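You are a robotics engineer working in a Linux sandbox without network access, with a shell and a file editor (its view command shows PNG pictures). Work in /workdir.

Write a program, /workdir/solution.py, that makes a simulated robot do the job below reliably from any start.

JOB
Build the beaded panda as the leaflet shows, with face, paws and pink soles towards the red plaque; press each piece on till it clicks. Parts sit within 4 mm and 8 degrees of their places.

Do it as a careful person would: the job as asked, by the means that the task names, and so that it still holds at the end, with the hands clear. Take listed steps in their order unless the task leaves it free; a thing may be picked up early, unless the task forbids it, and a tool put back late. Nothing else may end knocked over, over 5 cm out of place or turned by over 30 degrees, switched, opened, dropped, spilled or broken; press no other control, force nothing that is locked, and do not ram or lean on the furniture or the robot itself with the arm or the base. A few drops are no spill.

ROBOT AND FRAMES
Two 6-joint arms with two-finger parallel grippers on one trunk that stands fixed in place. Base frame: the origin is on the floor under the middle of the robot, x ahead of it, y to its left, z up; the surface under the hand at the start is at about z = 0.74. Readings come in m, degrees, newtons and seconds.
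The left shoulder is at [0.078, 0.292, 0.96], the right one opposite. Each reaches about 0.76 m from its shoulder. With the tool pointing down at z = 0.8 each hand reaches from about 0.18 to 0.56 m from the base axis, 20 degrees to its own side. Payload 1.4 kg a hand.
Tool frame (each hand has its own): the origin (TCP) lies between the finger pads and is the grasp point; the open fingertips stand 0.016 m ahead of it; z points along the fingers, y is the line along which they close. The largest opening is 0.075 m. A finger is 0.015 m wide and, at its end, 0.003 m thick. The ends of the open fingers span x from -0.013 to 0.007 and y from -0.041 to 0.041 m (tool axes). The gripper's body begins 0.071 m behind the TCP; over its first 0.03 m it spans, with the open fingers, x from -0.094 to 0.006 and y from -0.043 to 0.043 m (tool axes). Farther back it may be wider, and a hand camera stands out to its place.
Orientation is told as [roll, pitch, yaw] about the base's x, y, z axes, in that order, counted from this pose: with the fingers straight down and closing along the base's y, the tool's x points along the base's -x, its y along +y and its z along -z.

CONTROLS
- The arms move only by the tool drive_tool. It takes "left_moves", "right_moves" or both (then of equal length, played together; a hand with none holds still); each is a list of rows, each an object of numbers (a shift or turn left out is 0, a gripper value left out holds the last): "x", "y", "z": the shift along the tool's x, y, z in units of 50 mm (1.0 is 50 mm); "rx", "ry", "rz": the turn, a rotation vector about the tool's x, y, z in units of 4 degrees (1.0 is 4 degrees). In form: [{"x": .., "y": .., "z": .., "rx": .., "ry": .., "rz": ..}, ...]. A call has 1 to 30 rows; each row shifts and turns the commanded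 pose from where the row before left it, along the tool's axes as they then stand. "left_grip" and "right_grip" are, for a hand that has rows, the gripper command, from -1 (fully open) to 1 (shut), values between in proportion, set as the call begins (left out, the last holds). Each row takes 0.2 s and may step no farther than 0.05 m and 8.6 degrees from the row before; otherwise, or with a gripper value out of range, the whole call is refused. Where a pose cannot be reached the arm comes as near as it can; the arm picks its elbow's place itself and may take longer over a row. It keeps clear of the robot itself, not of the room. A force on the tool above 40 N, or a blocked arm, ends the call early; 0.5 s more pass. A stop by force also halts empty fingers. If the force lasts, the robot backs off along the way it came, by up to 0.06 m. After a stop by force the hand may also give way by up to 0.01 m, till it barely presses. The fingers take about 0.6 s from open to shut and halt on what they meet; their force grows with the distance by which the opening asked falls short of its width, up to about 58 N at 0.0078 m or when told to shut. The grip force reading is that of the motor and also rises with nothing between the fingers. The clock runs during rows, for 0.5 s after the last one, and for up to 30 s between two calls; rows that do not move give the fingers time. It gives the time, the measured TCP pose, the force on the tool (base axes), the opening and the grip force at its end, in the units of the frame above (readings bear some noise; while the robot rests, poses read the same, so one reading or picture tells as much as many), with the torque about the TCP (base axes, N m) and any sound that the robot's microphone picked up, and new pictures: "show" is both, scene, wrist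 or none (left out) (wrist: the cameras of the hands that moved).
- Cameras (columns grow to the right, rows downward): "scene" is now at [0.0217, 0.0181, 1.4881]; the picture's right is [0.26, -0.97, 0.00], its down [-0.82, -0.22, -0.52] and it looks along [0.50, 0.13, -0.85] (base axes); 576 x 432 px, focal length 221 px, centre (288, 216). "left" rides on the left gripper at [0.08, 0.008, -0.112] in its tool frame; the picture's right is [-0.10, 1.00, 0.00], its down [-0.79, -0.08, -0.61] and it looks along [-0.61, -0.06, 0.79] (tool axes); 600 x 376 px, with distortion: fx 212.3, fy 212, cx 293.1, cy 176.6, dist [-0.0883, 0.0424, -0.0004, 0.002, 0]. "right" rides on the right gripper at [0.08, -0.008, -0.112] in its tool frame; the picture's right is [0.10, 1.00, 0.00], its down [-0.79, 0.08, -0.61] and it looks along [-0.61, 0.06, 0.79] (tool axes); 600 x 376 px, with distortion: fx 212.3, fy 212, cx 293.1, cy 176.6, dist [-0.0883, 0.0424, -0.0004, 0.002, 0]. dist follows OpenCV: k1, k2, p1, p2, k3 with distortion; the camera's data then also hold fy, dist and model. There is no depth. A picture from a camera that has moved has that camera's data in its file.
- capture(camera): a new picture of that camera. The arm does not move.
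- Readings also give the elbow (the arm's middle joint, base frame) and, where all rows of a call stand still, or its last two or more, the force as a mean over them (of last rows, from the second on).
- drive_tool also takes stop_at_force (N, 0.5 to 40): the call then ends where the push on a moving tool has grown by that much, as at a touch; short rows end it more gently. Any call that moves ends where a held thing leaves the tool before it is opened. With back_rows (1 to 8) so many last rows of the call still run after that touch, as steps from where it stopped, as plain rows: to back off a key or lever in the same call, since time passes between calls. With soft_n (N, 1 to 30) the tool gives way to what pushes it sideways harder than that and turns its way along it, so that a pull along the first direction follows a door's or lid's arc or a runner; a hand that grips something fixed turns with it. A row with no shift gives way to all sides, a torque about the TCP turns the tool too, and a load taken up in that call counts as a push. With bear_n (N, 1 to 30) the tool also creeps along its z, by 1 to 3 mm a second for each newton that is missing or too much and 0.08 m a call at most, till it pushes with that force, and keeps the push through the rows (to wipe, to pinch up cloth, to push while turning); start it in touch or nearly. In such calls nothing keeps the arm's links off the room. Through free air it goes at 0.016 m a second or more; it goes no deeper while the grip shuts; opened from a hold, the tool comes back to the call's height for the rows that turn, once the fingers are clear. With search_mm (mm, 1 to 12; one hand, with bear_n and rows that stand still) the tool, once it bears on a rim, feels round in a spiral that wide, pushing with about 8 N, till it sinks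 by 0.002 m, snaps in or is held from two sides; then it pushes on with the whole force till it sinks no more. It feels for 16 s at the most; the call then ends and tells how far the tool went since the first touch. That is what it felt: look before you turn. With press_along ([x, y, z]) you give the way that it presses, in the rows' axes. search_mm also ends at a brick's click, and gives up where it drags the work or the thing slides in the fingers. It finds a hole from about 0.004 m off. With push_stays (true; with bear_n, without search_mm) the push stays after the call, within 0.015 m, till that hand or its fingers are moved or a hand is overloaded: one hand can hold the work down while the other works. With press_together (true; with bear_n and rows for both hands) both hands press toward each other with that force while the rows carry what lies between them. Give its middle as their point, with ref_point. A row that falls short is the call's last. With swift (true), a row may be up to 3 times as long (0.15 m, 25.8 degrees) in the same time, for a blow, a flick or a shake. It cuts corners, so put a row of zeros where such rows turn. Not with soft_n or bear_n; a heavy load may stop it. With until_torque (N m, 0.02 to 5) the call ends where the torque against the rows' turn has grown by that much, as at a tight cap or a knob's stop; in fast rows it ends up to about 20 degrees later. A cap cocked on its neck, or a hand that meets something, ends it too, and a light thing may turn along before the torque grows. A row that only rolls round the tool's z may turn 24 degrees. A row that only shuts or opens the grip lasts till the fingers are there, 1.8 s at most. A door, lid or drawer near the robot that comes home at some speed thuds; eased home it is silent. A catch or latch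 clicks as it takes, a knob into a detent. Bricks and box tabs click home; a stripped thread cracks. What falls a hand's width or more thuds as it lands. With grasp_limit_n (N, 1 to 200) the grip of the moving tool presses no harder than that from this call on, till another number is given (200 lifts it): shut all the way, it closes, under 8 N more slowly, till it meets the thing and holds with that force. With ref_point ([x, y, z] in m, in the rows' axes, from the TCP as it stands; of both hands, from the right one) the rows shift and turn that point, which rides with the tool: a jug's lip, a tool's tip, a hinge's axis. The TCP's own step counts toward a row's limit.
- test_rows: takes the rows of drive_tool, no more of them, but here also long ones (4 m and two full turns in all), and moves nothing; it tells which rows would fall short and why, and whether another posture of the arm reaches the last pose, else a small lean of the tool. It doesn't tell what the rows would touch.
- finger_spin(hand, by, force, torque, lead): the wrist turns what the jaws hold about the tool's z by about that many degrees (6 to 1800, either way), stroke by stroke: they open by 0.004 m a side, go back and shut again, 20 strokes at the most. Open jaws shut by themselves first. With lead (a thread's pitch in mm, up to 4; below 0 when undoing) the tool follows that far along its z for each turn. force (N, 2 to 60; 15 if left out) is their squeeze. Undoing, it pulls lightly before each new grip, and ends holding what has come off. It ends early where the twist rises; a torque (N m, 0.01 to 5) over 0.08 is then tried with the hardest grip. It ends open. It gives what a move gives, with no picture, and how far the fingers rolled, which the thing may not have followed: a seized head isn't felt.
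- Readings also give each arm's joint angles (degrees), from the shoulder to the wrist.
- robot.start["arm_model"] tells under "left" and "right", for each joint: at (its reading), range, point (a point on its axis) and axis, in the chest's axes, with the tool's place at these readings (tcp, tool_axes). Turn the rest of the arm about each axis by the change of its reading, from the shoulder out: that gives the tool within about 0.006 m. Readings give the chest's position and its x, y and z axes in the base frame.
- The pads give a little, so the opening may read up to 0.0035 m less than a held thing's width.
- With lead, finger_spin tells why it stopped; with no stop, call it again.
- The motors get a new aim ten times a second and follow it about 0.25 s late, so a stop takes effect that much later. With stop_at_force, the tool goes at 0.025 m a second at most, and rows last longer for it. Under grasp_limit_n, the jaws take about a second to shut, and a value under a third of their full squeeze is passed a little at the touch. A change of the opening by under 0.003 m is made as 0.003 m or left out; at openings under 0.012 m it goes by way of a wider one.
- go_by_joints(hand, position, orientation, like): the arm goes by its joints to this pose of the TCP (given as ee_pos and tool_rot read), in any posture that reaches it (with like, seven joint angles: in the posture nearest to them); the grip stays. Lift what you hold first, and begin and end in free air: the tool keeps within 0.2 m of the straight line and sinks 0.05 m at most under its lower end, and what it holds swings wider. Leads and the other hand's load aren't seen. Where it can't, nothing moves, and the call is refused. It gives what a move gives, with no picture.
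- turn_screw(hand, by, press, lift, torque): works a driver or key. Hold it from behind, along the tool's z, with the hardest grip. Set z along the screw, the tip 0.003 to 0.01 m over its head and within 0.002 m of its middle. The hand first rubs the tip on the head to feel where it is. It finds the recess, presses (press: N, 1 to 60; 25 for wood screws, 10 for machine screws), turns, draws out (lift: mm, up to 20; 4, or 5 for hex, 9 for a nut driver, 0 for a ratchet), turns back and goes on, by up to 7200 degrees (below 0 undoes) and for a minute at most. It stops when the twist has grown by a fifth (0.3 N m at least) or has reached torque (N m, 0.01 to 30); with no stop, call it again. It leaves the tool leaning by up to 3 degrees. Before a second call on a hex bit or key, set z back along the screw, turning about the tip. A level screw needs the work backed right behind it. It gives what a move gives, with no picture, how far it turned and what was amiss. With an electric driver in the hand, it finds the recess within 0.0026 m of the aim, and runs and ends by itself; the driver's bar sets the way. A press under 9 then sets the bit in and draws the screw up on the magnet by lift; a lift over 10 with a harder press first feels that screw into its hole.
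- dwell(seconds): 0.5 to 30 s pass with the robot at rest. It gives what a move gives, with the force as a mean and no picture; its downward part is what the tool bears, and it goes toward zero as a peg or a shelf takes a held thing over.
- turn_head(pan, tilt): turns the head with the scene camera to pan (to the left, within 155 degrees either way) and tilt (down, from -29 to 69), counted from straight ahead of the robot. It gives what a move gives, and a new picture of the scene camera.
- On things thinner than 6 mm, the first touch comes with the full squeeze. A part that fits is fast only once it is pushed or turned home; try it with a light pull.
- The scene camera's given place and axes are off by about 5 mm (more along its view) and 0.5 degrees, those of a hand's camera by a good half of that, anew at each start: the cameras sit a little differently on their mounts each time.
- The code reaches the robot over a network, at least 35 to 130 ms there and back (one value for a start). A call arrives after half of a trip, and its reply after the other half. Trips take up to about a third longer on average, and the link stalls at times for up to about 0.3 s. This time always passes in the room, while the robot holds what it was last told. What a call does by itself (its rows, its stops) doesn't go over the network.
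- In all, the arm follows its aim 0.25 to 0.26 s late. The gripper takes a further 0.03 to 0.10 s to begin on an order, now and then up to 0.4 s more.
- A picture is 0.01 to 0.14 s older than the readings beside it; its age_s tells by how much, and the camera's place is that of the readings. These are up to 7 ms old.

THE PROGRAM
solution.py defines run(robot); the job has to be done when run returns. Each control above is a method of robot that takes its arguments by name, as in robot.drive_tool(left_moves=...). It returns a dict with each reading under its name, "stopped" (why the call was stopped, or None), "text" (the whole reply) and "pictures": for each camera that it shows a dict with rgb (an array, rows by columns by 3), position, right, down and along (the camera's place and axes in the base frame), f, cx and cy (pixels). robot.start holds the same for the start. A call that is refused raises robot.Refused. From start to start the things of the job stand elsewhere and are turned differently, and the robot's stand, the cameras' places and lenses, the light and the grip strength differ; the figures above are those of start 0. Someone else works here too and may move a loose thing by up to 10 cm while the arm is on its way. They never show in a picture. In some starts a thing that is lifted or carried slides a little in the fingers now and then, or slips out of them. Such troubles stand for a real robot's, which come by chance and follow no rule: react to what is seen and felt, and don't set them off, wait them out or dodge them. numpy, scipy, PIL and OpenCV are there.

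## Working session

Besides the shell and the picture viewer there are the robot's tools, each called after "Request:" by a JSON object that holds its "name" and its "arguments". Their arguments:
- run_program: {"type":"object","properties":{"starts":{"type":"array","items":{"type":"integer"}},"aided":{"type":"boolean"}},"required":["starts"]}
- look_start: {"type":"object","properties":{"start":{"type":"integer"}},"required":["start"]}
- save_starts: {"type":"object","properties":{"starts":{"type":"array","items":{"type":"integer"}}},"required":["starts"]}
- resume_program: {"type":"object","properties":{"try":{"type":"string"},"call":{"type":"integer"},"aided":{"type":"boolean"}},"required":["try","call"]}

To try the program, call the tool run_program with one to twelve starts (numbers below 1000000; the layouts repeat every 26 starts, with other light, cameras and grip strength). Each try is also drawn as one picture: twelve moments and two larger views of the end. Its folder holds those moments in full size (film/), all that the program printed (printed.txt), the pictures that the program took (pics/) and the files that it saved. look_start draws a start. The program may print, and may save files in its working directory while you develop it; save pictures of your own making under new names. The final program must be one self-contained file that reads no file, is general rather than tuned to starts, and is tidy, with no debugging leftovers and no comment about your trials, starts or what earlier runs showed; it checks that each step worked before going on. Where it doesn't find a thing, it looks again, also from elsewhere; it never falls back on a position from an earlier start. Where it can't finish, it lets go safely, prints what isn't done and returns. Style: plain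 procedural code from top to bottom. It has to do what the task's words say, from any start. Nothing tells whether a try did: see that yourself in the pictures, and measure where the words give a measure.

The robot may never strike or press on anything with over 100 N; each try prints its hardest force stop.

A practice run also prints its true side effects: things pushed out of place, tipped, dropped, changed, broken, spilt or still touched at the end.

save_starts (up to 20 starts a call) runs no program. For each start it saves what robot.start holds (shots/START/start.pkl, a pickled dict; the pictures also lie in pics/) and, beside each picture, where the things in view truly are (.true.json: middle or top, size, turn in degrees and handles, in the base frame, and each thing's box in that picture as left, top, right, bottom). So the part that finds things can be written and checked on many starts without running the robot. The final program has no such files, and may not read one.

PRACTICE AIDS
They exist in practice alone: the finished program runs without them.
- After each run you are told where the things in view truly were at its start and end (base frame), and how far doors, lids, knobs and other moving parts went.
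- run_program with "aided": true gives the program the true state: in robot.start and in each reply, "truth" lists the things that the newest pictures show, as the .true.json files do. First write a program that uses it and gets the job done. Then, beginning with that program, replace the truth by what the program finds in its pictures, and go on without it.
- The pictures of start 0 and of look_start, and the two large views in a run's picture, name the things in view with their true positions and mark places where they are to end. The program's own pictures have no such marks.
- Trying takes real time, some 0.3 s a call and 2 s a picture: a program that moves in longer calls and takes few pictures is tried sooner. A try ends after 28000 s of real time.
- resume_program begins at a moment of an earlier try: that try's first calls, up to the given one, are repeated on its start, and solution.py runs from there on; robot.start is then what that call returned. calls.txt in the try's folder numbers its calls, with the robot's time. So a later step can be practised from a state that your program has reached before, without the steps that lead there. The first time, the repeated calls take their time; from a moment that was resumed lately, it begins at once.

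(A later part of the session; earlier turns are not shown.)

View /tmp/m.png

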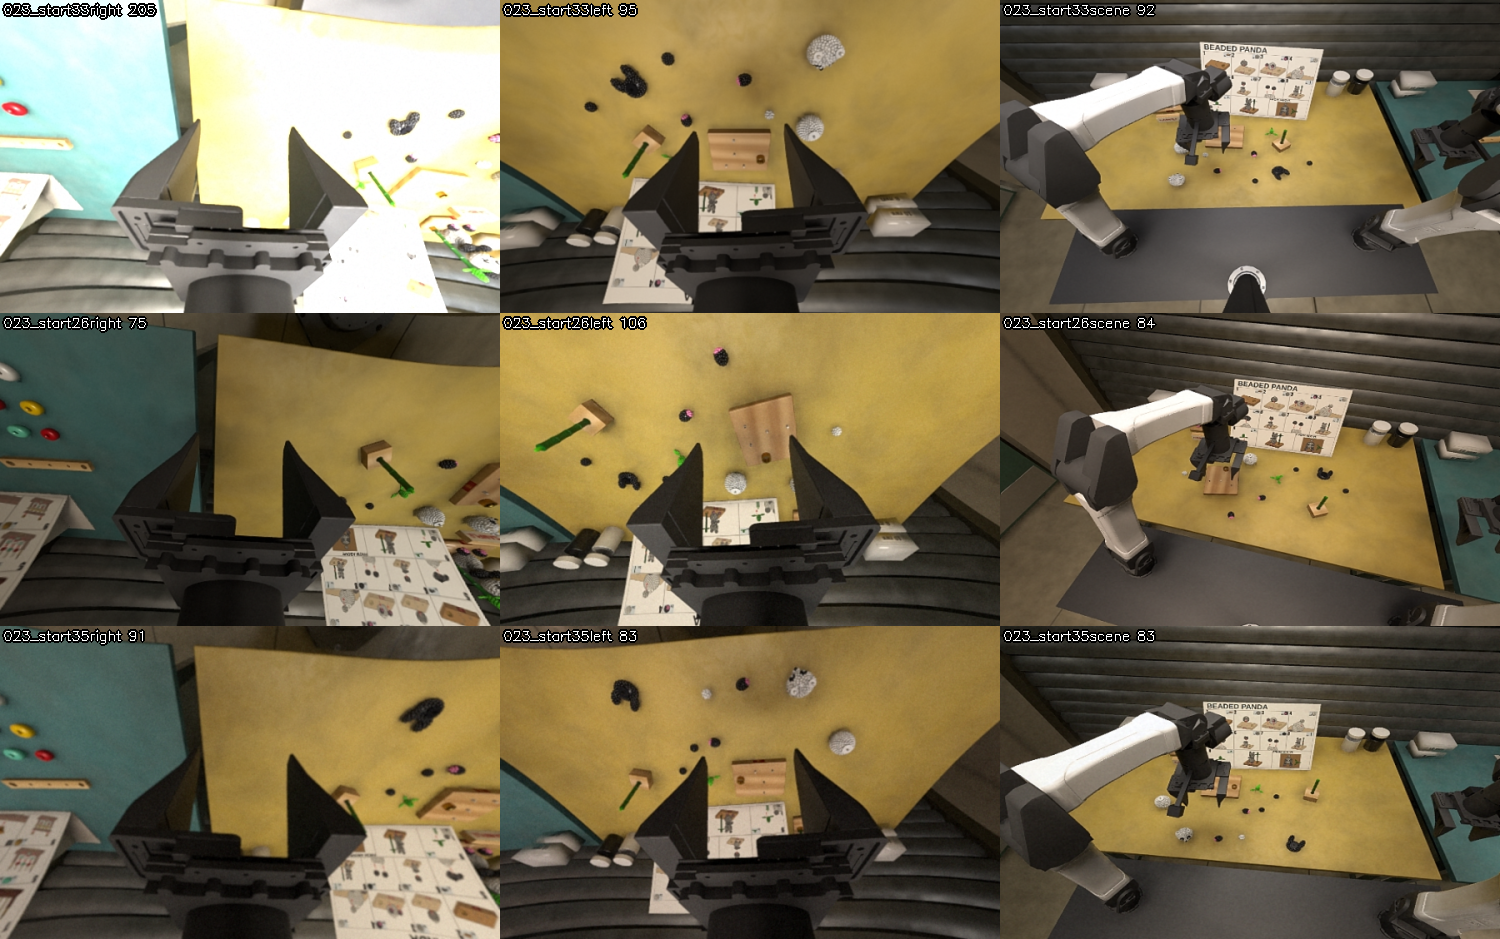

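```bash
cd /workdir; wc -l src/*.py; cat src/10_*.py src/50_*.py
```

```text
  107 src/10_geometry.py
  108 src/20_shapes.py
  296 src/30_vision.py
  122 src/40_estimate.py
  217 src/50_motion.py
  165 src/60_scene.py
  132 src/70_locate.py
  155 src/75_plan.py
  213 src/80_handle.py
  108 src/90_main.py
 1623 total
from itertools import islice

import cv2
import numpy as np
from scipy import ndimage
from scipy.spatial import ConvexHull
from scipy.spatial.transform import Rotation

MM = 0.001
DEG = np.pi / 180
TABLE = 0.74
X, Y, Z = np.eye(3)
RANDOM = np.random.default_rng(0)


# ---------------------------------------------------------------- frames

def frame(shift=(0, 0, 0), turn=(0, 0, 0)):
    """4 x 4 frames from shifts and rotation vectors."""
    shift, turn = np.broadcast_arrays(np.asarray(shift, float), np.asarray(turn, float))
    T = np.zeros(shift.shape[:-1] + (4, 4))
    T[..., :3, :3] = Rotation.from_rotvec(turn.reshape(-1, 3).copy()).as_matrix().reshape(shift.shape + (3,))
    T[..., :3, 3] = shift
    T[..., 3, 3] = 1
    return T


def nudge(step):
    return frame(step[:3], step[3:])


def between(A, B):
    """The shift and turn, in A's axes, that lead from frame A to frame B."""
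    T = np.linalg.inv(A) @ B
    return np.r_[T[:3, 3], Rotation.from_matrix(T[:3, :3]).as_rotvec()]


def carry(T, points):
    return points @ np.swapaxes(T[..., :3, :3], -1, -2) + (T[..., None, :3, 3] if T.ndim > 2 else T[:3, 3])


def adjoint(T):
    R = T[:3, :3]
    return np.block([[R, np.cross(T[:3, 3], R.T).T], [np.zeros((3, 3)), R]])


def standing(x, y, yaw=0.0):
    """The frame of a thing that stands upright on the table."""
    x, y, yaw = np.broadcast_arrays(x, y, yaw)
    return frame(np.stack([x, y, np.full(x.shape, TABLE)], -1), yaw[..., None] * Z)


def yaw_of(T):
    return np.arctan2(T[..., 1, 0], T[..., 0, 0])


def upright(T):
    return standing(T[0, 3], T[1, 3], yaw_of(T))


def wrap(angle):
    return (angle + np.pi) % (2 * np.pi) - np.pi


def combos(*ranges):
    return np.stack(np.meshgrid(*ranges, indexing="ij"), -1).reshape(-1, len(ranges))


def unit(v):
    return v / np.maximum(np.linalg.norm(v, axis=-1, keepdims=True), 1e-12)


# ---------------------------------------------------------------- the arms

HANDS = ("left", "right")
SHOULDER = {"left": np.array([0.06, 0.3, 0.96]), "right": np.array([0.06, -0.3, 0.96])}
LINKS = [((0, 0, 0), Z), ((0.02, 0, 0), Y), ((0, 0, 0.264), Y), ((0.245, 0, 0.06), Y), ((0, 0, -0.074), X), ((0, 0, 0), Z)]
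FLANGE = frame((-0.044, 0, -0.1663), np.pi * Y)
LOWEST = np.array([-140, -88, -66, -178, -88, -118]) * DEG
HIGHEST = np.array([140, 118, 85, -2, 88, 118]) * DEG
STIFFNESS = np.array([80, 80, 80, 10, 10, 10.0])


def forward(hand, joints):
    """The tool's frames at these joint angles, and each joint's screw axis."""
    T, screws = frame(SHOULDER[hand]), []
    for (offset, axis), angle in zip(LINKS, np.moveaxis(joints, -1, 0)):
        T = T @ frame(offset, np.multiply.outer(angle, axis))
        way = T[..., :3, :3] @ axis
        screws.append(np.concatenate([np.cross(T[..., :3, 3], way), way], -1))
    return T @ FLANGE, np.stack(screws, -1)


def backward(hand, T):
    """Joint angles for tool frames; not a number where they are out of reach."""
    W = T @ np.linalg.inv(FLANGE)
    x, y, z = np.moveaxis(W[..., :3, 3] - SHOULDER[hand], -1, 0)
    swing = np.arctan2(y, x)
    A = frame(turn=-swing[..., None] * Z) @ W
    pitch = np.arctan2(A[..., 0, 2], A[..., 2, 2])
    out, up = np.hypot(x, y) - 0.02 + 0.074 * np.sin(pitch), z + 0.074 * np.cos(pitch)
    upper, fore, span = 0.264, np.hypot(0.245, 0.06), np.hypot(out, up)
    with np.errstate(invalid="ignore"):
        lift = np.arctan2(out, up) - np.arccos((upper ** 2 + span ** 2 - fore ** 2) / (2 * upper * span))
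        elbow = np.arcsin((upper ** 2 + fore ** 2 - span ** 2) / (2 * upper * fore)) + np.arctan2(0.06, 0.245)
    return np.stack([swing, lift, elbow, pitch - lift - elbow, np.arcsin(np.clip(-A[..., 1, 2], -1, 1)),
                     np.arctan2(A[..., 1, 0], A[..., 1, 1])], -1)


# ---------------------------------------------------------------- moving
# A stance is (x, y, z, heading, tilt): the fingers close along a level line and lean by tilt towards the heading.

WORLD = {}
OPEN = 0.075
CELL = 2 * MM
CORNER = np.array([0.0, -0.7])
GRID = (480, 750)
MARGINS = np.array([1, 2, 4, 7])
SHELF = (0.147, 0.89)
BULGES = np.array([(59, 0, -166, 40), (0, 33, -14, 28), (0, -33, -14, 28), (7, 48, -50, 20), (7, -48, -50, 20), (-65, 0, -114, 78)]) * MM


class Trouble(Exception):
    """A step went wrong and has to be begun again."""


def pose_of(stance):
    stance = np.asarray(stance, float)
    return frame(stance[..., :3], stance[..., 3:4] * Z) @ frame(turn=(np.pi - stance[..., 4:5]) * Y)


def stance_of(T):
    heading = np.arctan2(-T[0, 1], T[1, 1])
    return np.r_[T[:3, 3], heading, np.arctan2(T[0, 2] * np.cos(heading) + T[1, 2] * np.sin(heading), -T[2, 2])]


def raised(T, height):
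    return frame(height * Z) @ T


def tool_reading(hand):
    reply = WORLD["reply"]
    turn = Rotation.from_euler("xyz", reply[hand + "_tool_rot"], degrees=True) * Rotation.from_rotvec(np.pi * Y)
    return frame(reply[hand + "_ee_pos"], turn.as_rotvec())


def joints_now(hand):
    return backward(hand, tool_reading(hand))


def tool_now(hand):
    return true_tool(hand, joints_now(hand))


def opening_now(hand):
    return WORLD["reply"][hand + "_grip_width"]


def jump(hand, joints):
    """Moves through free air to these joint readings, and so makes the commanded pose known."""
    T = forward(hand, joints)[0]
    angles = Rotation.from_matrix(T[:3, :3] @ np.diag([-1, 1, -1])).as_euler("xyz", degrees=True)
    WORLD["reply"] = WORLD["robot"].go_by_joints(hand=hand, position=T[:3, 3].tolist(), orientation=angles.tolist())
    ARMS[hand].update(command=T, lag=np.zeros(6), goal=None)


def rows_along(hand, path, step, turn):
    """Rows of at most this step that lead the command through these joint readings, and where they leave it."""
    if not np.isfinite(path).all():
        raise Trouble("a pose is out of reach")
    command, rows = ARMS[hand]["command"], []
    for joints in path:
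        start = command
        way = between(start, forward(hand, joints)[0])
        count = int(max(np.linalg.norm(way[:3]) / step, np.linalg.norm(way[3:]) / turn)) + 1
        for k in range(1, count + 1):
            T = start @ nudge(way * k / count)
            row = between(command, T) / np.repeat([50 * MM, 4 * DEG], 3)
            rows.append(dict(zip(("x", "y", "z", "rx", "ry", "rz"), row.tolist())))
            command = T
    return rows, command


def in_reach(hand, path):
    """Asks the robot whether it can follow these joint readings."""
    path = [path[k] for k in np.unique(np.linspace(0, len(path) - 1, 14).round().astype(int))]
    rows = rows_along(hand, path, 1.0, np.pi)[0]
    return "fall short" not in WORLD["robot"].test_rows(**{hand + "_moves": rows})["text"]


def drive(hand, path, step=25 * MM, opening=None):
    """Leads the command through these joint readings."""
    arm = ARMS[hand]
    rows, arm["command"] = rows_along(hand, path, step, 8 * DEG)
    rows += [{}] * (4 if opening is not None else 0)
    extra = {} if opening is None else {hand + "_grip": float(np.clip(1 - 2 * opening / OPEN, -1, 1))}
    for first in range(0, len(rows), 30):
        reply = send(hand, rows[first:first + 30], **extra)
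        if reply["stopped"] or "out of reach" in reply["text"]:
            arm.update(command=tool_reading(hand), lag=np.zeros(6), goal=None)
            raise Trouble(reply["stopped"] or "a move fell short")


def send(hand, rows, **extra):
    reply = WORLD["reply"] = WORLD["robot"].drive_tool(**{hand + "_moves": rows}, **extra)
    WORLD["clicked"] |= "snap" in str(reply.get("heard"))
    return reply


def ease(hand, T):
    """A short move to a true tool frame. What the soft joints lagged behind the last one is made up for."""
    arm = ARMS[hand]
    if arm["goal"] is not None:
        arm["lag"] = np.clip(arm["lag"] + 0.8 * (arm["goal"] - joints_now(hand)), -4 * DEG, 4 * DEG)
    arm["goal"] = joints_for(hand, T)
    drive(hand, [arm["goal"] + arm["lag"]], step=6 * MM)


def load_of(hand):
    """The shape of what the hand holds, in the tool's frame."""
    held = ARMS[hand]["held"]
    return moved(mount(hand) @ held["frame"], SHAPES[held["name"]]) if held else []


def bulk_of(hand, opening):
    """Points all over the hand and its load, in the tool's frame."""
    return np.vstack([hand_points(opening), hand_points(opening_now(hand)), cloud(load_of(hand), 5 * MM)])


def snapshot(hand):
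    """A picture of the hand's camera, taken once the arm has come to rest."""
    for _ in range(4):
        before = tool_reading(hand)
        picture = send(hand, [{}], show="wrist")["pictures"][hand]
        if np.linalg.norm(between(before, tool_reading(hand)) * np.repeat([1, 0.15], 3)) < 0.6 * MM:
            break
    hiding = moved(np.linalg.inv(mount(hand)), gripper(opening_now(hand)))
    return dict(picture, table=table_tint(picture["rgb"][:260:3, ::3]), joints=joints_now(hand), camera=tool_now(hand) @ mount(hand),
                opening=opening_now(hand), load=load_of(hand), hidden=covered(picture, hiding), maps={}, slack=1)


def cells(points):
    index = ((points[..., :2] - CORNER) / CELL).astype(int)
    return index[..., 0].clip(0, GRID[0] - 1), index[..., 1].clip(0, GRID[1] - 1)


def relief(points, ground=TABLE):
    """Height maps of these points, widened by each of the margins."""
    heights = np.zeros(GRID, np.float32) + np.float32(ground)
    heights[:int(SHELF[0] / CELL) + 1] = SHELF[1]
    np.maximum.at(heights, cells(points), points[:, 2].astype(np.float32))
    heights = cv2.morphologyEx(heights, cv2.MORPH_CLOSE, disc(1))
    return np.array([cv2.dilate(heights, disc(margin)) for margin in MARGINS])


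def clearance(T, points, maps):
    """For each frame, how many of the margins these points keep from everything below and beside them."""
    placed = carry(T.astype(np.float32), points.astype(np.float32))
    rows, columns = cells(placed)
    return sum(np.all(placed[..., 2] > heights[rows, columns], -1).astype(int) for heights in maps)


def joint_room(hand, T):
    """How far the joints may turn, at these true tool frames, till they reach a limit or the hand meets the trunk."""
    joints = joints_for(hand, T)
    room = np.nan_to_num(np.minimum(joints - LOWEST, HIGHEST - joints).min(-1), nan=-1)
    x, y, z = np.moveaxis(carry(forward(hand, np.nan_to_num(joints))[0], BULGES[:, :3]), -1, 0)
    shelf = np.hypot((x - SHELF[0]).clip(0), (z - SHELF[1]).clip(0))
    post = np.hypot((np.hypot(x - SHOULDER[hand][0], y - SHOULDER[hand][1]) - 0.05).clip(0), (z - 1.02).clip(0))
    return np.minimum(room, (np.minimum(shelf, post) - BULGES[:, 3]).min(-1) / 0.15)


def routes(hand, start, goal, points, maps):
    """Clear ways between two stances, the best first, each a list of tool frames; they run in arcs about the shoulder."""
    centre = SHOULDER[hand][:2]
    ends = np.array([start, goal])
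    bearing = np.arctan2(*(ends[:, :2] - centre).T[::-1])
    ends = np.c_[np.hypot(*(ends[:, :2] - centre).T), bearing, ends[:, 2], wrap(ends[:, 3] - bearing), ends[:, 4]]
    plans = [ends]
    for height, pull, bow in combos([0, 20, 45, 70, 100, 140, 180], [0, 40, 90, 160], [0, -90, 90]) * MM:
        turns = ends.copy()
        turns[:, 2] = np.maximum(ends[:, 2], ends[:, 2].min() + height)
        turns[:, 0] = np.minimum(ends[:, 0], ends[:, 0].max() - pull)
        middle = [turns.mean(0) + [bow, 0, 0, 0, 0]] if bow else []
        plans.append(np.array([ends[0], turns[0], *middle, turns[1], ends[1]]))
    scale = np.array([1, 0.45, 1.5, 0.1, 0.15])
    plans.sort(key=lambda plan: np.linalg.norm(np.diff(plan, axis=0) * scale, axis=1).sum())
    tight = []
    for plan in plans:
        legs = [np.linspace(a, b, int(np.linalg.norm((b - a) * scale) / (12 * MM)) + 2)[1:]
                for a, b in zip(plan, plan[1:]) if np.any(a != b) or len(plan) == 2] or [plan[-1:]]
        legs = [pose_of(np.c_[centre + leg[:, :1] * np.c_[np.cos(leg[:, 1]), np.sin(leg[:, 1])], leg[:, 2], leg[:, 3] + leg[:, 1], leg[:, 4]])
                for leg in legs]
        poses = np.concatenate(legs)
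        # The hand may be nearer to things at the two ends than on the way.
        from_end = np.minimum(np.arange(len(poses)), np.arange(len(poses))[::-1])
        if np.any(joint_room(hand, poses) < np.where(from_end < 2, -0.5, 1) * DEG):
            continue
        kept = clearance(raised(poses, -np.minimum(from_end, 3)[:, None] * 4 * MM), points, maps)
        score = (kept + np.maximum(2 - from_end, 0) * (kept > 0)).min()
        way = np.concatenate([np.concatenate([leg[:-1][::-2][::-1], leg[-1:], leg[-1:]]) for leg in legs])[:-1]
        if score >= len(MARGINS):
            yield way
        elif score >= 2:
            tight.append((-score, len(tight), way))
    yield from (way for _, _, way in sorted(tight))


def travel(hand, T, opening=None):
    """Rises till the hand is clear, and moves by a clear way to a true tool frame."""
    points, maps = bulk_of(hand, opening or opening_now(hand)), WORLD["airways"]
    escape = raised(tool_now(hand), np.arange(16)[:, None] * 10 * MM)
    escape = escape[:1 + np.argmax((clearance(escape, points, maps) >= 2) & (joint_room(hand, escape) > 0))]
    for way in islice(routes(hand, stance_of(escape[-1]), stance_of(T), points, maps), 8):
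        path = list(joints_for(hand, np.concatenate([escape[1:], way[:-1], T[None]])))
        if in_reach(hand, path):
            ARMS[hand].update(lag=np.zeros(6), goal=path[-1])
            return drive(hand, path, 35 * MM, opening)
    raise Trouble("no clear way for the " + hand + " hand")


def parked(hand):
    side = np.sign(SHOULDER[hand][1])
    return pose_of([0.23, 0.47 * side, 1.0, 45 * DEG * side, 12 * DEG])
```

```bash
cd /workdir; cat src/60_*.py src/70_*.py
```

```text
# ---------------------------------------------------------------- what is on the table
# WORLD["things"] lists the loose parts, each with its name, frame and score; WORLD["base"] is the plinth's frame.

LOOSE = ("stalk", "yoke", "body", "head", "sprig", "foot", "ear", "tail")
RIVALS = {"body": "head", "head": "body", "foot": "ear", "ear": "foot"}
SYMMETRY = {"plinth": 360, "foot": 360, "yoke": 360, "head": 360, "sprig": 120, "stalk": 90}
STALK_IN_HOLDER = frame(6 * MM * Z)
SPOTS_OF_TABLE = np.stack(np.meshgrid(*[CORNER[k] + (np.arange(GRID[k]) + 0.5) * CELL for k in (0, 1)], [TABLE], indexing="ij"), -1)[:, :, 0]
WORK_AREA = (SPOTS_OF_TABLE[..., 0] > 0.16) & (SPOTS_OF_TABLE[..., 0] < 0.76) & (np.abs(SPOTS_OF_TABLE[..., 1]) < 0.64)


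def loose_shape(name):
    return HOLDER + moved(STALK_IN_HOLDER, [drum(0, 0, 5.3, 24, 118, "green")]) if name == "stalk" else SHAPES[name]


def turns_of(name, step):
    return np.arange(0, SYMMETRY.get(name, 1), step) * DEG


def wide_view(picture):
    """A picture of the whole table, enlarged, with colour maps that go by the contrast to the table nearby."""
    rgb = cv2.resize(picture["rgb"], None, fx=2, fy=2, interpolation=cv2.INTER_CUBIC)
    clipped = rgb[..., 0] > 245
    tint = np.dstack(against_table({"table": table_tint(picture["rgb"])}, rgb.astype(np.float32))).astype(np.float32)
    tint[clipped, 0] = 0
    smooth = cv2.GaussianBlur(tint, (0, 0), 1.5)
    coarse = plain = (np.abs(smooth[..., 0]) < 0.07) & (smooth[..., 1] > 0.6) & (smooth[..., 2] > -0.9)
    for _ in range(3):
        weight = cv2.erode(plain.astype(np.float32), disc(3))[..., None] + np.float32(1e-5)
        sums = cv2.GaussianBlur(np.dstack([smooth * weight, weight])[::4, ::4], (0, 0), 8)
        ground = cv2.resize(sums[..., :3] / sums[..., 3:], rgb.shape[1::-1])
        plain = coarse & np.all(np.abs(smooth - ground) < [0.045, 0.15, 0.3], -1)
    red, yellow, light = np.moveaxis(tint - ground, -1, 0)
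    green, pink = ramp(red, -0.06, -0.25), ramp(red, 0.1, 0.25) * ramp(yellow, -0.5, -0.8)
    black = ramp(light, -0.3, -0.9) * (1 - green)
    wood = np.maximum(ramp(red, 0.015, 0.07), clipped * ramp(yellow, -0.07, -0.18)) * ramp(yellow, -0.75, -0.55) * (1 - black)
    maps = {"green": green, "pink": pink, "black": black, "soled": np.maximum(black, pink), "wood": wood,
            "white": ramp(yellow, -0.35, -0.75) * ramp(light, -0.75, -0.45) * (1 - pink), "brass": ramp(yellow, -0.1, 0.25),
            "table": coarse & np.all(np.abs(smooth - ground) < [0.07, 0.25, 0.45], -1) & ~(clipped & (wood > 0.9))}
    return dict(picture, rgb=rgb, f=2 * picture["f"], fy=2 * picture.get("fy", picture["f"]), cx=2 * picture["cx"] + 0.5,
                cy=2 * picture["cy"] + 0.5, slack=0, hidden=cv2.resize(picture["hidden"].astype(np.uint8), rgb.shape[1::-1]) > 0,
                maps={colour: like.astype(np.float32) for colour, like in maps.items()})


def from_above(picture, image, height=0.0, outside=0.0):
    """An image as seen from above, on the grid, as if it lay at this height over the table."""
    ahead = carry(np.linalg.inv(picture["camera"]), SPOTS_OF_TABLE + height * Z)
    uv = np.where(ahead[..., 2:] > 0.5 * np.linalg.norm(ahead, axis=-1, keepdims=True), pixels(picture, ahead), -9).astype(np.float32)
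    return cv2.remap(image.astype(np.float32), uv[..., 0], uv[..., 1], cv2.INTER_LINEAR, borderValue=outside)


def blobs(picture, colour, radius, height, table, count):
    """Where round patches of this colour and about this radius lie on the table, the likeliest first."""
    like = from_above(picture, picture["maps"][colour] * ~picture["hidden"], height)
    size = radius / CELL
    response = cv2.GaussianBlur(like, (0, 0), 0.6 * size) - cv2.GaussianBlur(like, (0, 0), 1.2 * size)
    around = cv2.GaussianBlur(table, (0, 0), 0.8 * size + 8)
    peaks = (response == ndimage.maximum_filter(response, int(size) * 2 + 1)) & (response > 0.07) & (around > 0.25) & WORK_AREA
    return SPOTS_OF_TABLE[peaks][np.argsort(-(response * np.minimum(around, 0.5))[peaks])[:count]]


def mask_of(picture, shape, margin):
    seen = moved(np.linalg.inv(picture["camera"]), shape)
    return cv2.dilate(stencil(picture["hidden"].shape, [pixels(picture, piece) for piece, _ in seen]), disc(margin)) > 0


def refined(picture, shape, name, spot, reach):
    spots = SPOTS.get(name, PLAIN)
    pose = match([picture], shape, spots, standing(*spot[:2]), reach, turns_of(name, 15))[1]
    return match([picture], shape, spots, pose, 6 * MM, np.arange(-9, 10, 3) * DEG if name in SYMMETRY else [0])


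def find_base(picture, table):
    """The score and frame of the plinth, with what is built on it so far."""
    spots = list(blobs(picture, "wood", 65 * MM, 20 * MM, table, 3)) + [WORLD[key][:3, 3] for key in ("base",) if key in WORLD]
    found = [refined(picture, WORLD["built"], "plinth", spot, 60 * MM) for spot in spots]
    return max(found, key=lambda pair: pair[0] - 2 * max(pair[1][0, 3] - 0.64, 0), default=(0, None))


def find_parts(picture, table):
    """The loose parts in a picture; where two would take the same place, the better match wins."""
    found = []
    for colour, radius, height, names in (("wood", 27, 25, ["stalk"]), ("black", 25, 10, ["yoke"]), ("white", 27, 25, ["body", "head"]),
                                          ("green", 14, 8, ["sprig"]), ("soled", 11, 9, ["foot", "ear"]), ("white", 10, 9, ["tail"])):
        for spot in blobs(picture, colour, radius * MM, height * MM, table, 2 * len(names) + (5 if radius < 12 else 1)):
            fits = {name: refined(picture, loose_shape(name), name, spot, 14 * MM) for name in names}
            name = max(fits, key=lambda name: fits[name][0])
            mask = mask_of(picture, moved(fits[name][1], loose_shape(name)), 0)
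            ring = (cv2.dilate(mask.astype(np.uint8), disc(9)) > cv2.dilate(mask.astype(np.uint8), disc(4))) & ~picture["hidden"]
            alone = ramp(picture["maps"]["table"][ring].sum() / (ring.sum() + 1), 0.2, 0.8)
            scores = {name: score * alone for name, (score, _) in fits.items()}
            found.append((scores[name] * mask.sum() ** 0.15, mask, {"name": name, "pose": fits[name][1], "scores": scores}))
    things, taken = [], picture["hidden"].copy()
    for _, mask, thing in sorted(found, key=lambda entry: -entry[0]):
        if thing["scores"][thing["name"]] > 0.25 and taken[mask].mean() < 0.5:
            things.append(thing)
            taken |= mask
    return things


def apart(A, B):
    return np.linalg.norm(A[:2, 3] - B[:2, 3])


def shape_of(thing):
    return moved(thing["pose"], HOLDER if thing["name"] == "holder" else loose_shape(thing["name"]))


def clutter(picture, table):
    """A cautious height for whatever else stands on the table: the broader it looks, the taller it may be."""
    shapes = [shape_of(dict(thing, pose=thing["seen"])) for thing in WORLD["things"] if thing["known"] or max(thing["scores"].values()) > 0.45]
    explained = from_above(picture, mask_of(picture, sum(shapes, moved(WORLD["base_seen"], WORLD["built"])), 7)) > 0.3
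    other = (table < 0.5) & ~explained & (np.cumsum(table > 0.5, 0) > 10) & (np.abs(SPOTS_OF_TABLE[..., 1]) < 0.62)
    other = cv2.morphologyEx(cv2.morphologyEx(other.astype(np.uint8), cv2.MORPH_OPEN, disc(2)), cv2.MORPH_CLOSE, disc(3))
    return TABLE + np.minimum(22 * MM + 2 * CELL * ndimage.distance_transform_edt(other), 0.28) * other


def chart(without=None, base=True):
    """Height maps of everything on the table, but for one loose thing or the plinth."""
    shapes = [shape_of(thing) for thing in WORLD["things"] if thing is not without] + [moved(WORLD["base"], WORLD["built"])] * base
    return relief(cloud(sum(shapes, []), 2.5 * MM), WORLD["clutter"])


def update_maps():
    """Hands travel above the height of the loose parts, since these may be moved at any time."""
    WORLD["maps"] = chart()
    WORLD["airways"] = np.maximum(WORLD["maps"] + 6 * MM, TABLE + 48 * MM)


def survey():
    """Finds the plinth and the loose parts in a picture of the table; a closer look at a thing holds while it stays put."""
    picture = WORLD["robot"].capture(camera="scene")["pictures"]["scene"]
    picture = wide_view(dict(picture, camera=camera_of(picture), hidden=np.zeros(picture["rgb"].shape[:2], bool)))
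    table = from_above(picture, picture["maps"]["table"])
    score, seen = find_base(picture, table)
    if score < 0.3:
        raise Trouble("the plinth is not in sight")
    before = WORLD.get("base_seen")
    if before is None or apart(before, seen) > 7 * MM or abs(np.sin(yaw_of(before) - yaw_of(seen))) > np.sin(7 * DEG):
        WORLD.update(base=seen, base_seen=seen, base_known=False)
    picture["hidden"] = mask_of(picture, moved(seen, WORLD["built"]), 2)
    things = find_parts(picture, table)
    for thing in things:
        thing.update(seen=thing["pose"], misses=0, known=False)
        thing.update(next((old for old in WORLD["things"] if apart(old["seen"], thing["seen"]) < 7 * MM and (old["known"] or old["misses"])), {}))
    things += [old for old in WORLD["things"] if picture["hidden"][mask_of(picture, shape_of(old), 0)].mean() > 0.25
               and all(apart(old["seen"], thing["seen"]) > 25 * MM for thing in things)]
    tabletop = (table > 0.5) | (from_above(picture, picture["hidden"]) > 0.5)
    WORLD.update(things=things, tabletop=cv2.morphologyEx(tabletop.astype(np.uint8), cv2.MORPH_CLOSE, disc(25)) > 0)
    WORLD["clutter"] = clutter(picture, table)
    update_maps()


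def likeliest(name):
    """The thing on the table that is most likely this part."""
    def merit(thing):
        if thing["known"]:
            return 2.0 * (thing["name"] == name) - 0.6 * thing["misses"]
        score = thing["scores"].get(name, 0)
        return score + 0.5 * (score - thing["scores"].get(RIVALS.get(name), score)) - 0.3 * thing["misses"]

    best = max(WORLD["things"], key=merit, default=None)
    return best if best and merit(best) > 0.1 else None


# ---------------------------------------------------------------- looking closely

def viewpoints(hand, centre, distance, count=2500):
    """Tool frames, clear of everything, from which the camera has a point in view from about this far."""
    bearing = np.arctan2(*(centre - SHOULDER[hand])[1::-1])
    sight = unit(np.c_[RANDOM.uniform(-0.45, 0.45, count), RANDOM.uniform(-0.55, -0.05, count), np.ones(count)])
    ahead = carry(mount(hand), sight * distance * RANDOM.uniform(1, 1.9, (count, 1)))
    poses = pose_of(np.c_[np.zeros((count, 3)), bearing + RANDOM.uniform(-2.1, 2.1, count), RANDOM.uniform(0, 45 * DEG, count)])
    poses[:, :3, 3] = centre - np.einsum("nab,nb->na", poses[:, :3, :3], ahead)
    poses = poses[joint_room(hand, poses) > 6 * DEG][:600]
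    doubt = min(0.6 * np.sqrt(ARMS[hand]["spread"][3, 3]), 30 * MM)
    return poses[clearance(raised(poses, -14 * MM - doubt), bulk_of(hand, OPEN), WORLD["airways"][-1:]) > 0][:120]


def next_viewpoint(track, distance):
    """The tool frame from which the camera would learn most about the tracked thing."""
    hand, heights = track["hand"], WORLD["maps"][0]
    marks = cloud(track["shape"], 4 * MM)
    marks = marks[RANDOM.choice(len(marks), 14)]
    placed, centre = carry(track["pose"], marks), carry(track["pose"], marks.mean(0))
    hiding = moved(np.linalg.inv(mount(hand)), gripper(opening_now(hand)) + load_of(hand))
    poses, gains = viewpoints(hand, centre, distance), []
    for T in poses:
        joints, eye = joints_for(hand, T), (T @ mount(hand))[:3, 3]
        M, change, scatter = expect(track, joints)
        seen, lines = carry(M, marks), placed[:, None] + unit(eye - placed)[:, None] * np.arange(20, 120, 6)[:, None] * MM
        free = np.all(lines[..., 2] > heights[cells(lines)] - 3 * MM, 1) | (placed[:, 2] < heights[cells(placed)] - 1 * MM)
        free &= (gap_to(hiding, seen) > 0.03) & (np.abs(seen[:, 0]) < 1.1 * seen[:, 2]) & (seen[:, 1] > -0.75 * seen[:, 2])
        flat = [carry(M @ nudge(step), marks[free]) for step in np.vstack([np.zeros(6), np.eye(6) * 1e-6])]
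        flat = np.array([(p[:, :2] / p[:, 2:]).ravel() for p in flat])
        known = (flat[1:] - flat[0]) @ (flat[1:] - flat[0]).T * (120 / 1e-6) ** 2
        gain = np.linalg.slogdet(np.eye(6) + known @ (change @ track["spread"] @ change.T + scatter))[1]
        gain -= np.linalg.slogdet(np.eye(6) + known @ scatter)[1]
        gain += 3 * np.mean([facing(M, *spot)[1].mean().clip(0, 0.7) for spot in track["spots"][1]] or [0])
        gain -= sum(np.exp(-np.sum((view["joints"] - joints) ** 2) / 0.5) for view in track["views"])
        gains.append(gain + 8 * free.mean() - 0.4 * np.abs(joints - joints_now(hand)).max() - 2 * np.hypot(*unit(eye - centre)[:2]) ** 2)
    if not gains:
        raise Trouble("no place to look from")
    return poses[np.argmax(gains)]


def look(track, distance):
    travel(track["hand"], next_viewpoint(track, distance))
    return snapshot(track["hand"])


def follow(hand, shape, spots, pictures, pose, spread, reach):
    """A track of a thing that lies within this reach of a frame in each of these pictures."""
    track = new_track(hand, shape, pose, spread, spots)
    found = [match([picture], shape, spots, pose, reach, [0])[1] for picture in pictures]
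    for guesses in (found, [None] * len(found)):
        track["views"] = [view for view in map(observe, [track] * len(found), pictures, guesses) if view["match"] > 0.45]
        solve(track)
    return track


def vote(pictures, shape, spots, pose, reach, turns):
    """How well the pictures show a shape near a frame, at each of these turns from it."""
    steps = np.linspace(-reach, reach, 41)
    return np.array([np.mean([match_view(picture, shape, spots, pose @ frame(turn=turn * Z), combos(steps, steps, [0])).max()
                              for picture in pictures]) for turn in turns])


def doubt_of(track):
    """How unsure the tracked thing's frame is as the hand sees it: shifts and turns."""
    if not track["views"]:
        return np.full(6, np.inf)
    change = expect(track, track["views"][-1]["joints"])[1]
    return np.sqrt(np.diag(change @ track["spread"] @ change.T))


def locate_part(hand, thing):
    """Looks at a loose thing from several sides, to tell what it is, where it stands and how it is turned."""
    name, pose, pictures = thing["name"], thing["pose"], []
    track = new_track(hand, loose_shape(name), pose, spread_of(6, 1.5, 0.3, 15), SPOTS.get(name, PLAIN))
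    for count in range(1, 7):
        pictures.append(look(track, 0.2 if name == "stalk" else 0.14))
        votes = {kind: vote(pictures, loose_shape(kind), SPOTS.get(kind, PLAIN), pose, 22 * MM, turns_of(kind, 10))
                 for kind in (name, RIVALS.get(name, name))}
        name = max(votes, key=lambda kind: votes[kind].max())
        shape, spots, score, turns = loose_shape(name), SPOTS.get(name, PLAIN), votes[name].max(), turns_of(name, 10)
        if score < 0.45 and count > 1:
            break
        turn = turns[np.argmax(votes[name])]
        others = [votes[kind].max() for kind in votes if kind != name]
        others += list(votes[name][np.cos((turns - turn) * 360 / SYMMETRY.get(name, 1)) < 0.5]) if name != "stalk" else []
        found = match(pictures[-1:], shape, spots, pose, 22 * MM, [turn])[1]
        track = follow(hand, shape, spots, pictures, found, spread_of(6, 1.5, 0.3, 8 if name in SYMMETRY else 0.5), 12 * MM)
        doubt = doubt_of(track)
        sure = score > max(others, default=0) + 0.04 and doubt[2] < 1.1 * MM and (name not in SYMMETRY or doubt[5] < 1.8 * DEG)
        if len(track["views"]) >= (2 if sure else 5):
            break
    if score < 0.45 or len(track["views"]) < 2:
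        thing.update(misses=thing["misses"] + 1, known=False)
        raise Trouble("the " + thing["name"] + " is not where it seemed to be")
    thing.update(name=name, pose=upright(track["pose"]), known=True)
    update_maps()
    return track


def locate_base(hand, views, reach, spread):
    """Looks at the plinth, with what is built on it, from several sides."""
    shape, pose, pictures = WORLD["built"], WORLD["base"], []
    track = new_track(hand, shape, pose, spread)
    while len(track["views"]) < views:
        if len(pictures) > 2 * len(track["views"]) + 2:
            WORLD.pop("base_seen")
            raise Trouble("the plinth is not where it seemed to be")
        pictures.append(look(track, 0.18))
        if len(pictures) <= 3:
            turns = combos([0] if WORLD["base_known"] else [0, 90, 180, 270], [-8, -4, 0, 4, 8]).sum(1) * DEG
            turn = turns[np.argmax(vote(pictures, shape, PLAIN, pose, reach, turns))]
            track = follow(hand, shape, PLAIN, pictures, pose @ frame(turn=turn * Z), spread, reach)
        else:
            track["views"] += [view for view in [observe(track, pictures[-1])] if view["match"] > 0.45]
            solve(track)
    WORLD.update(base=upright(track["pose"]), base_known=True)
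    update_maps()
    return track, pictures


def calibrate(hand):
    """Learns an arm's errors from many views of the plinth, whose place then holds for both arms."""
    learn_mount(hand, [snapshot(hand)])
    track, pictures = locate_base(hand, 7, 45 * MM, spread_of(2, 0.2, 0.05, 2.5))
    learn_mount(hand, pictures)
    track = dict(new_track(hand, track["shape"], track["first"][1], spread_of(2, 0.2, 0.05, 2.5)), views=track["views"])
    solve(track)
    learn(track)
    ARMS[hand]["calibrated"] = True
```

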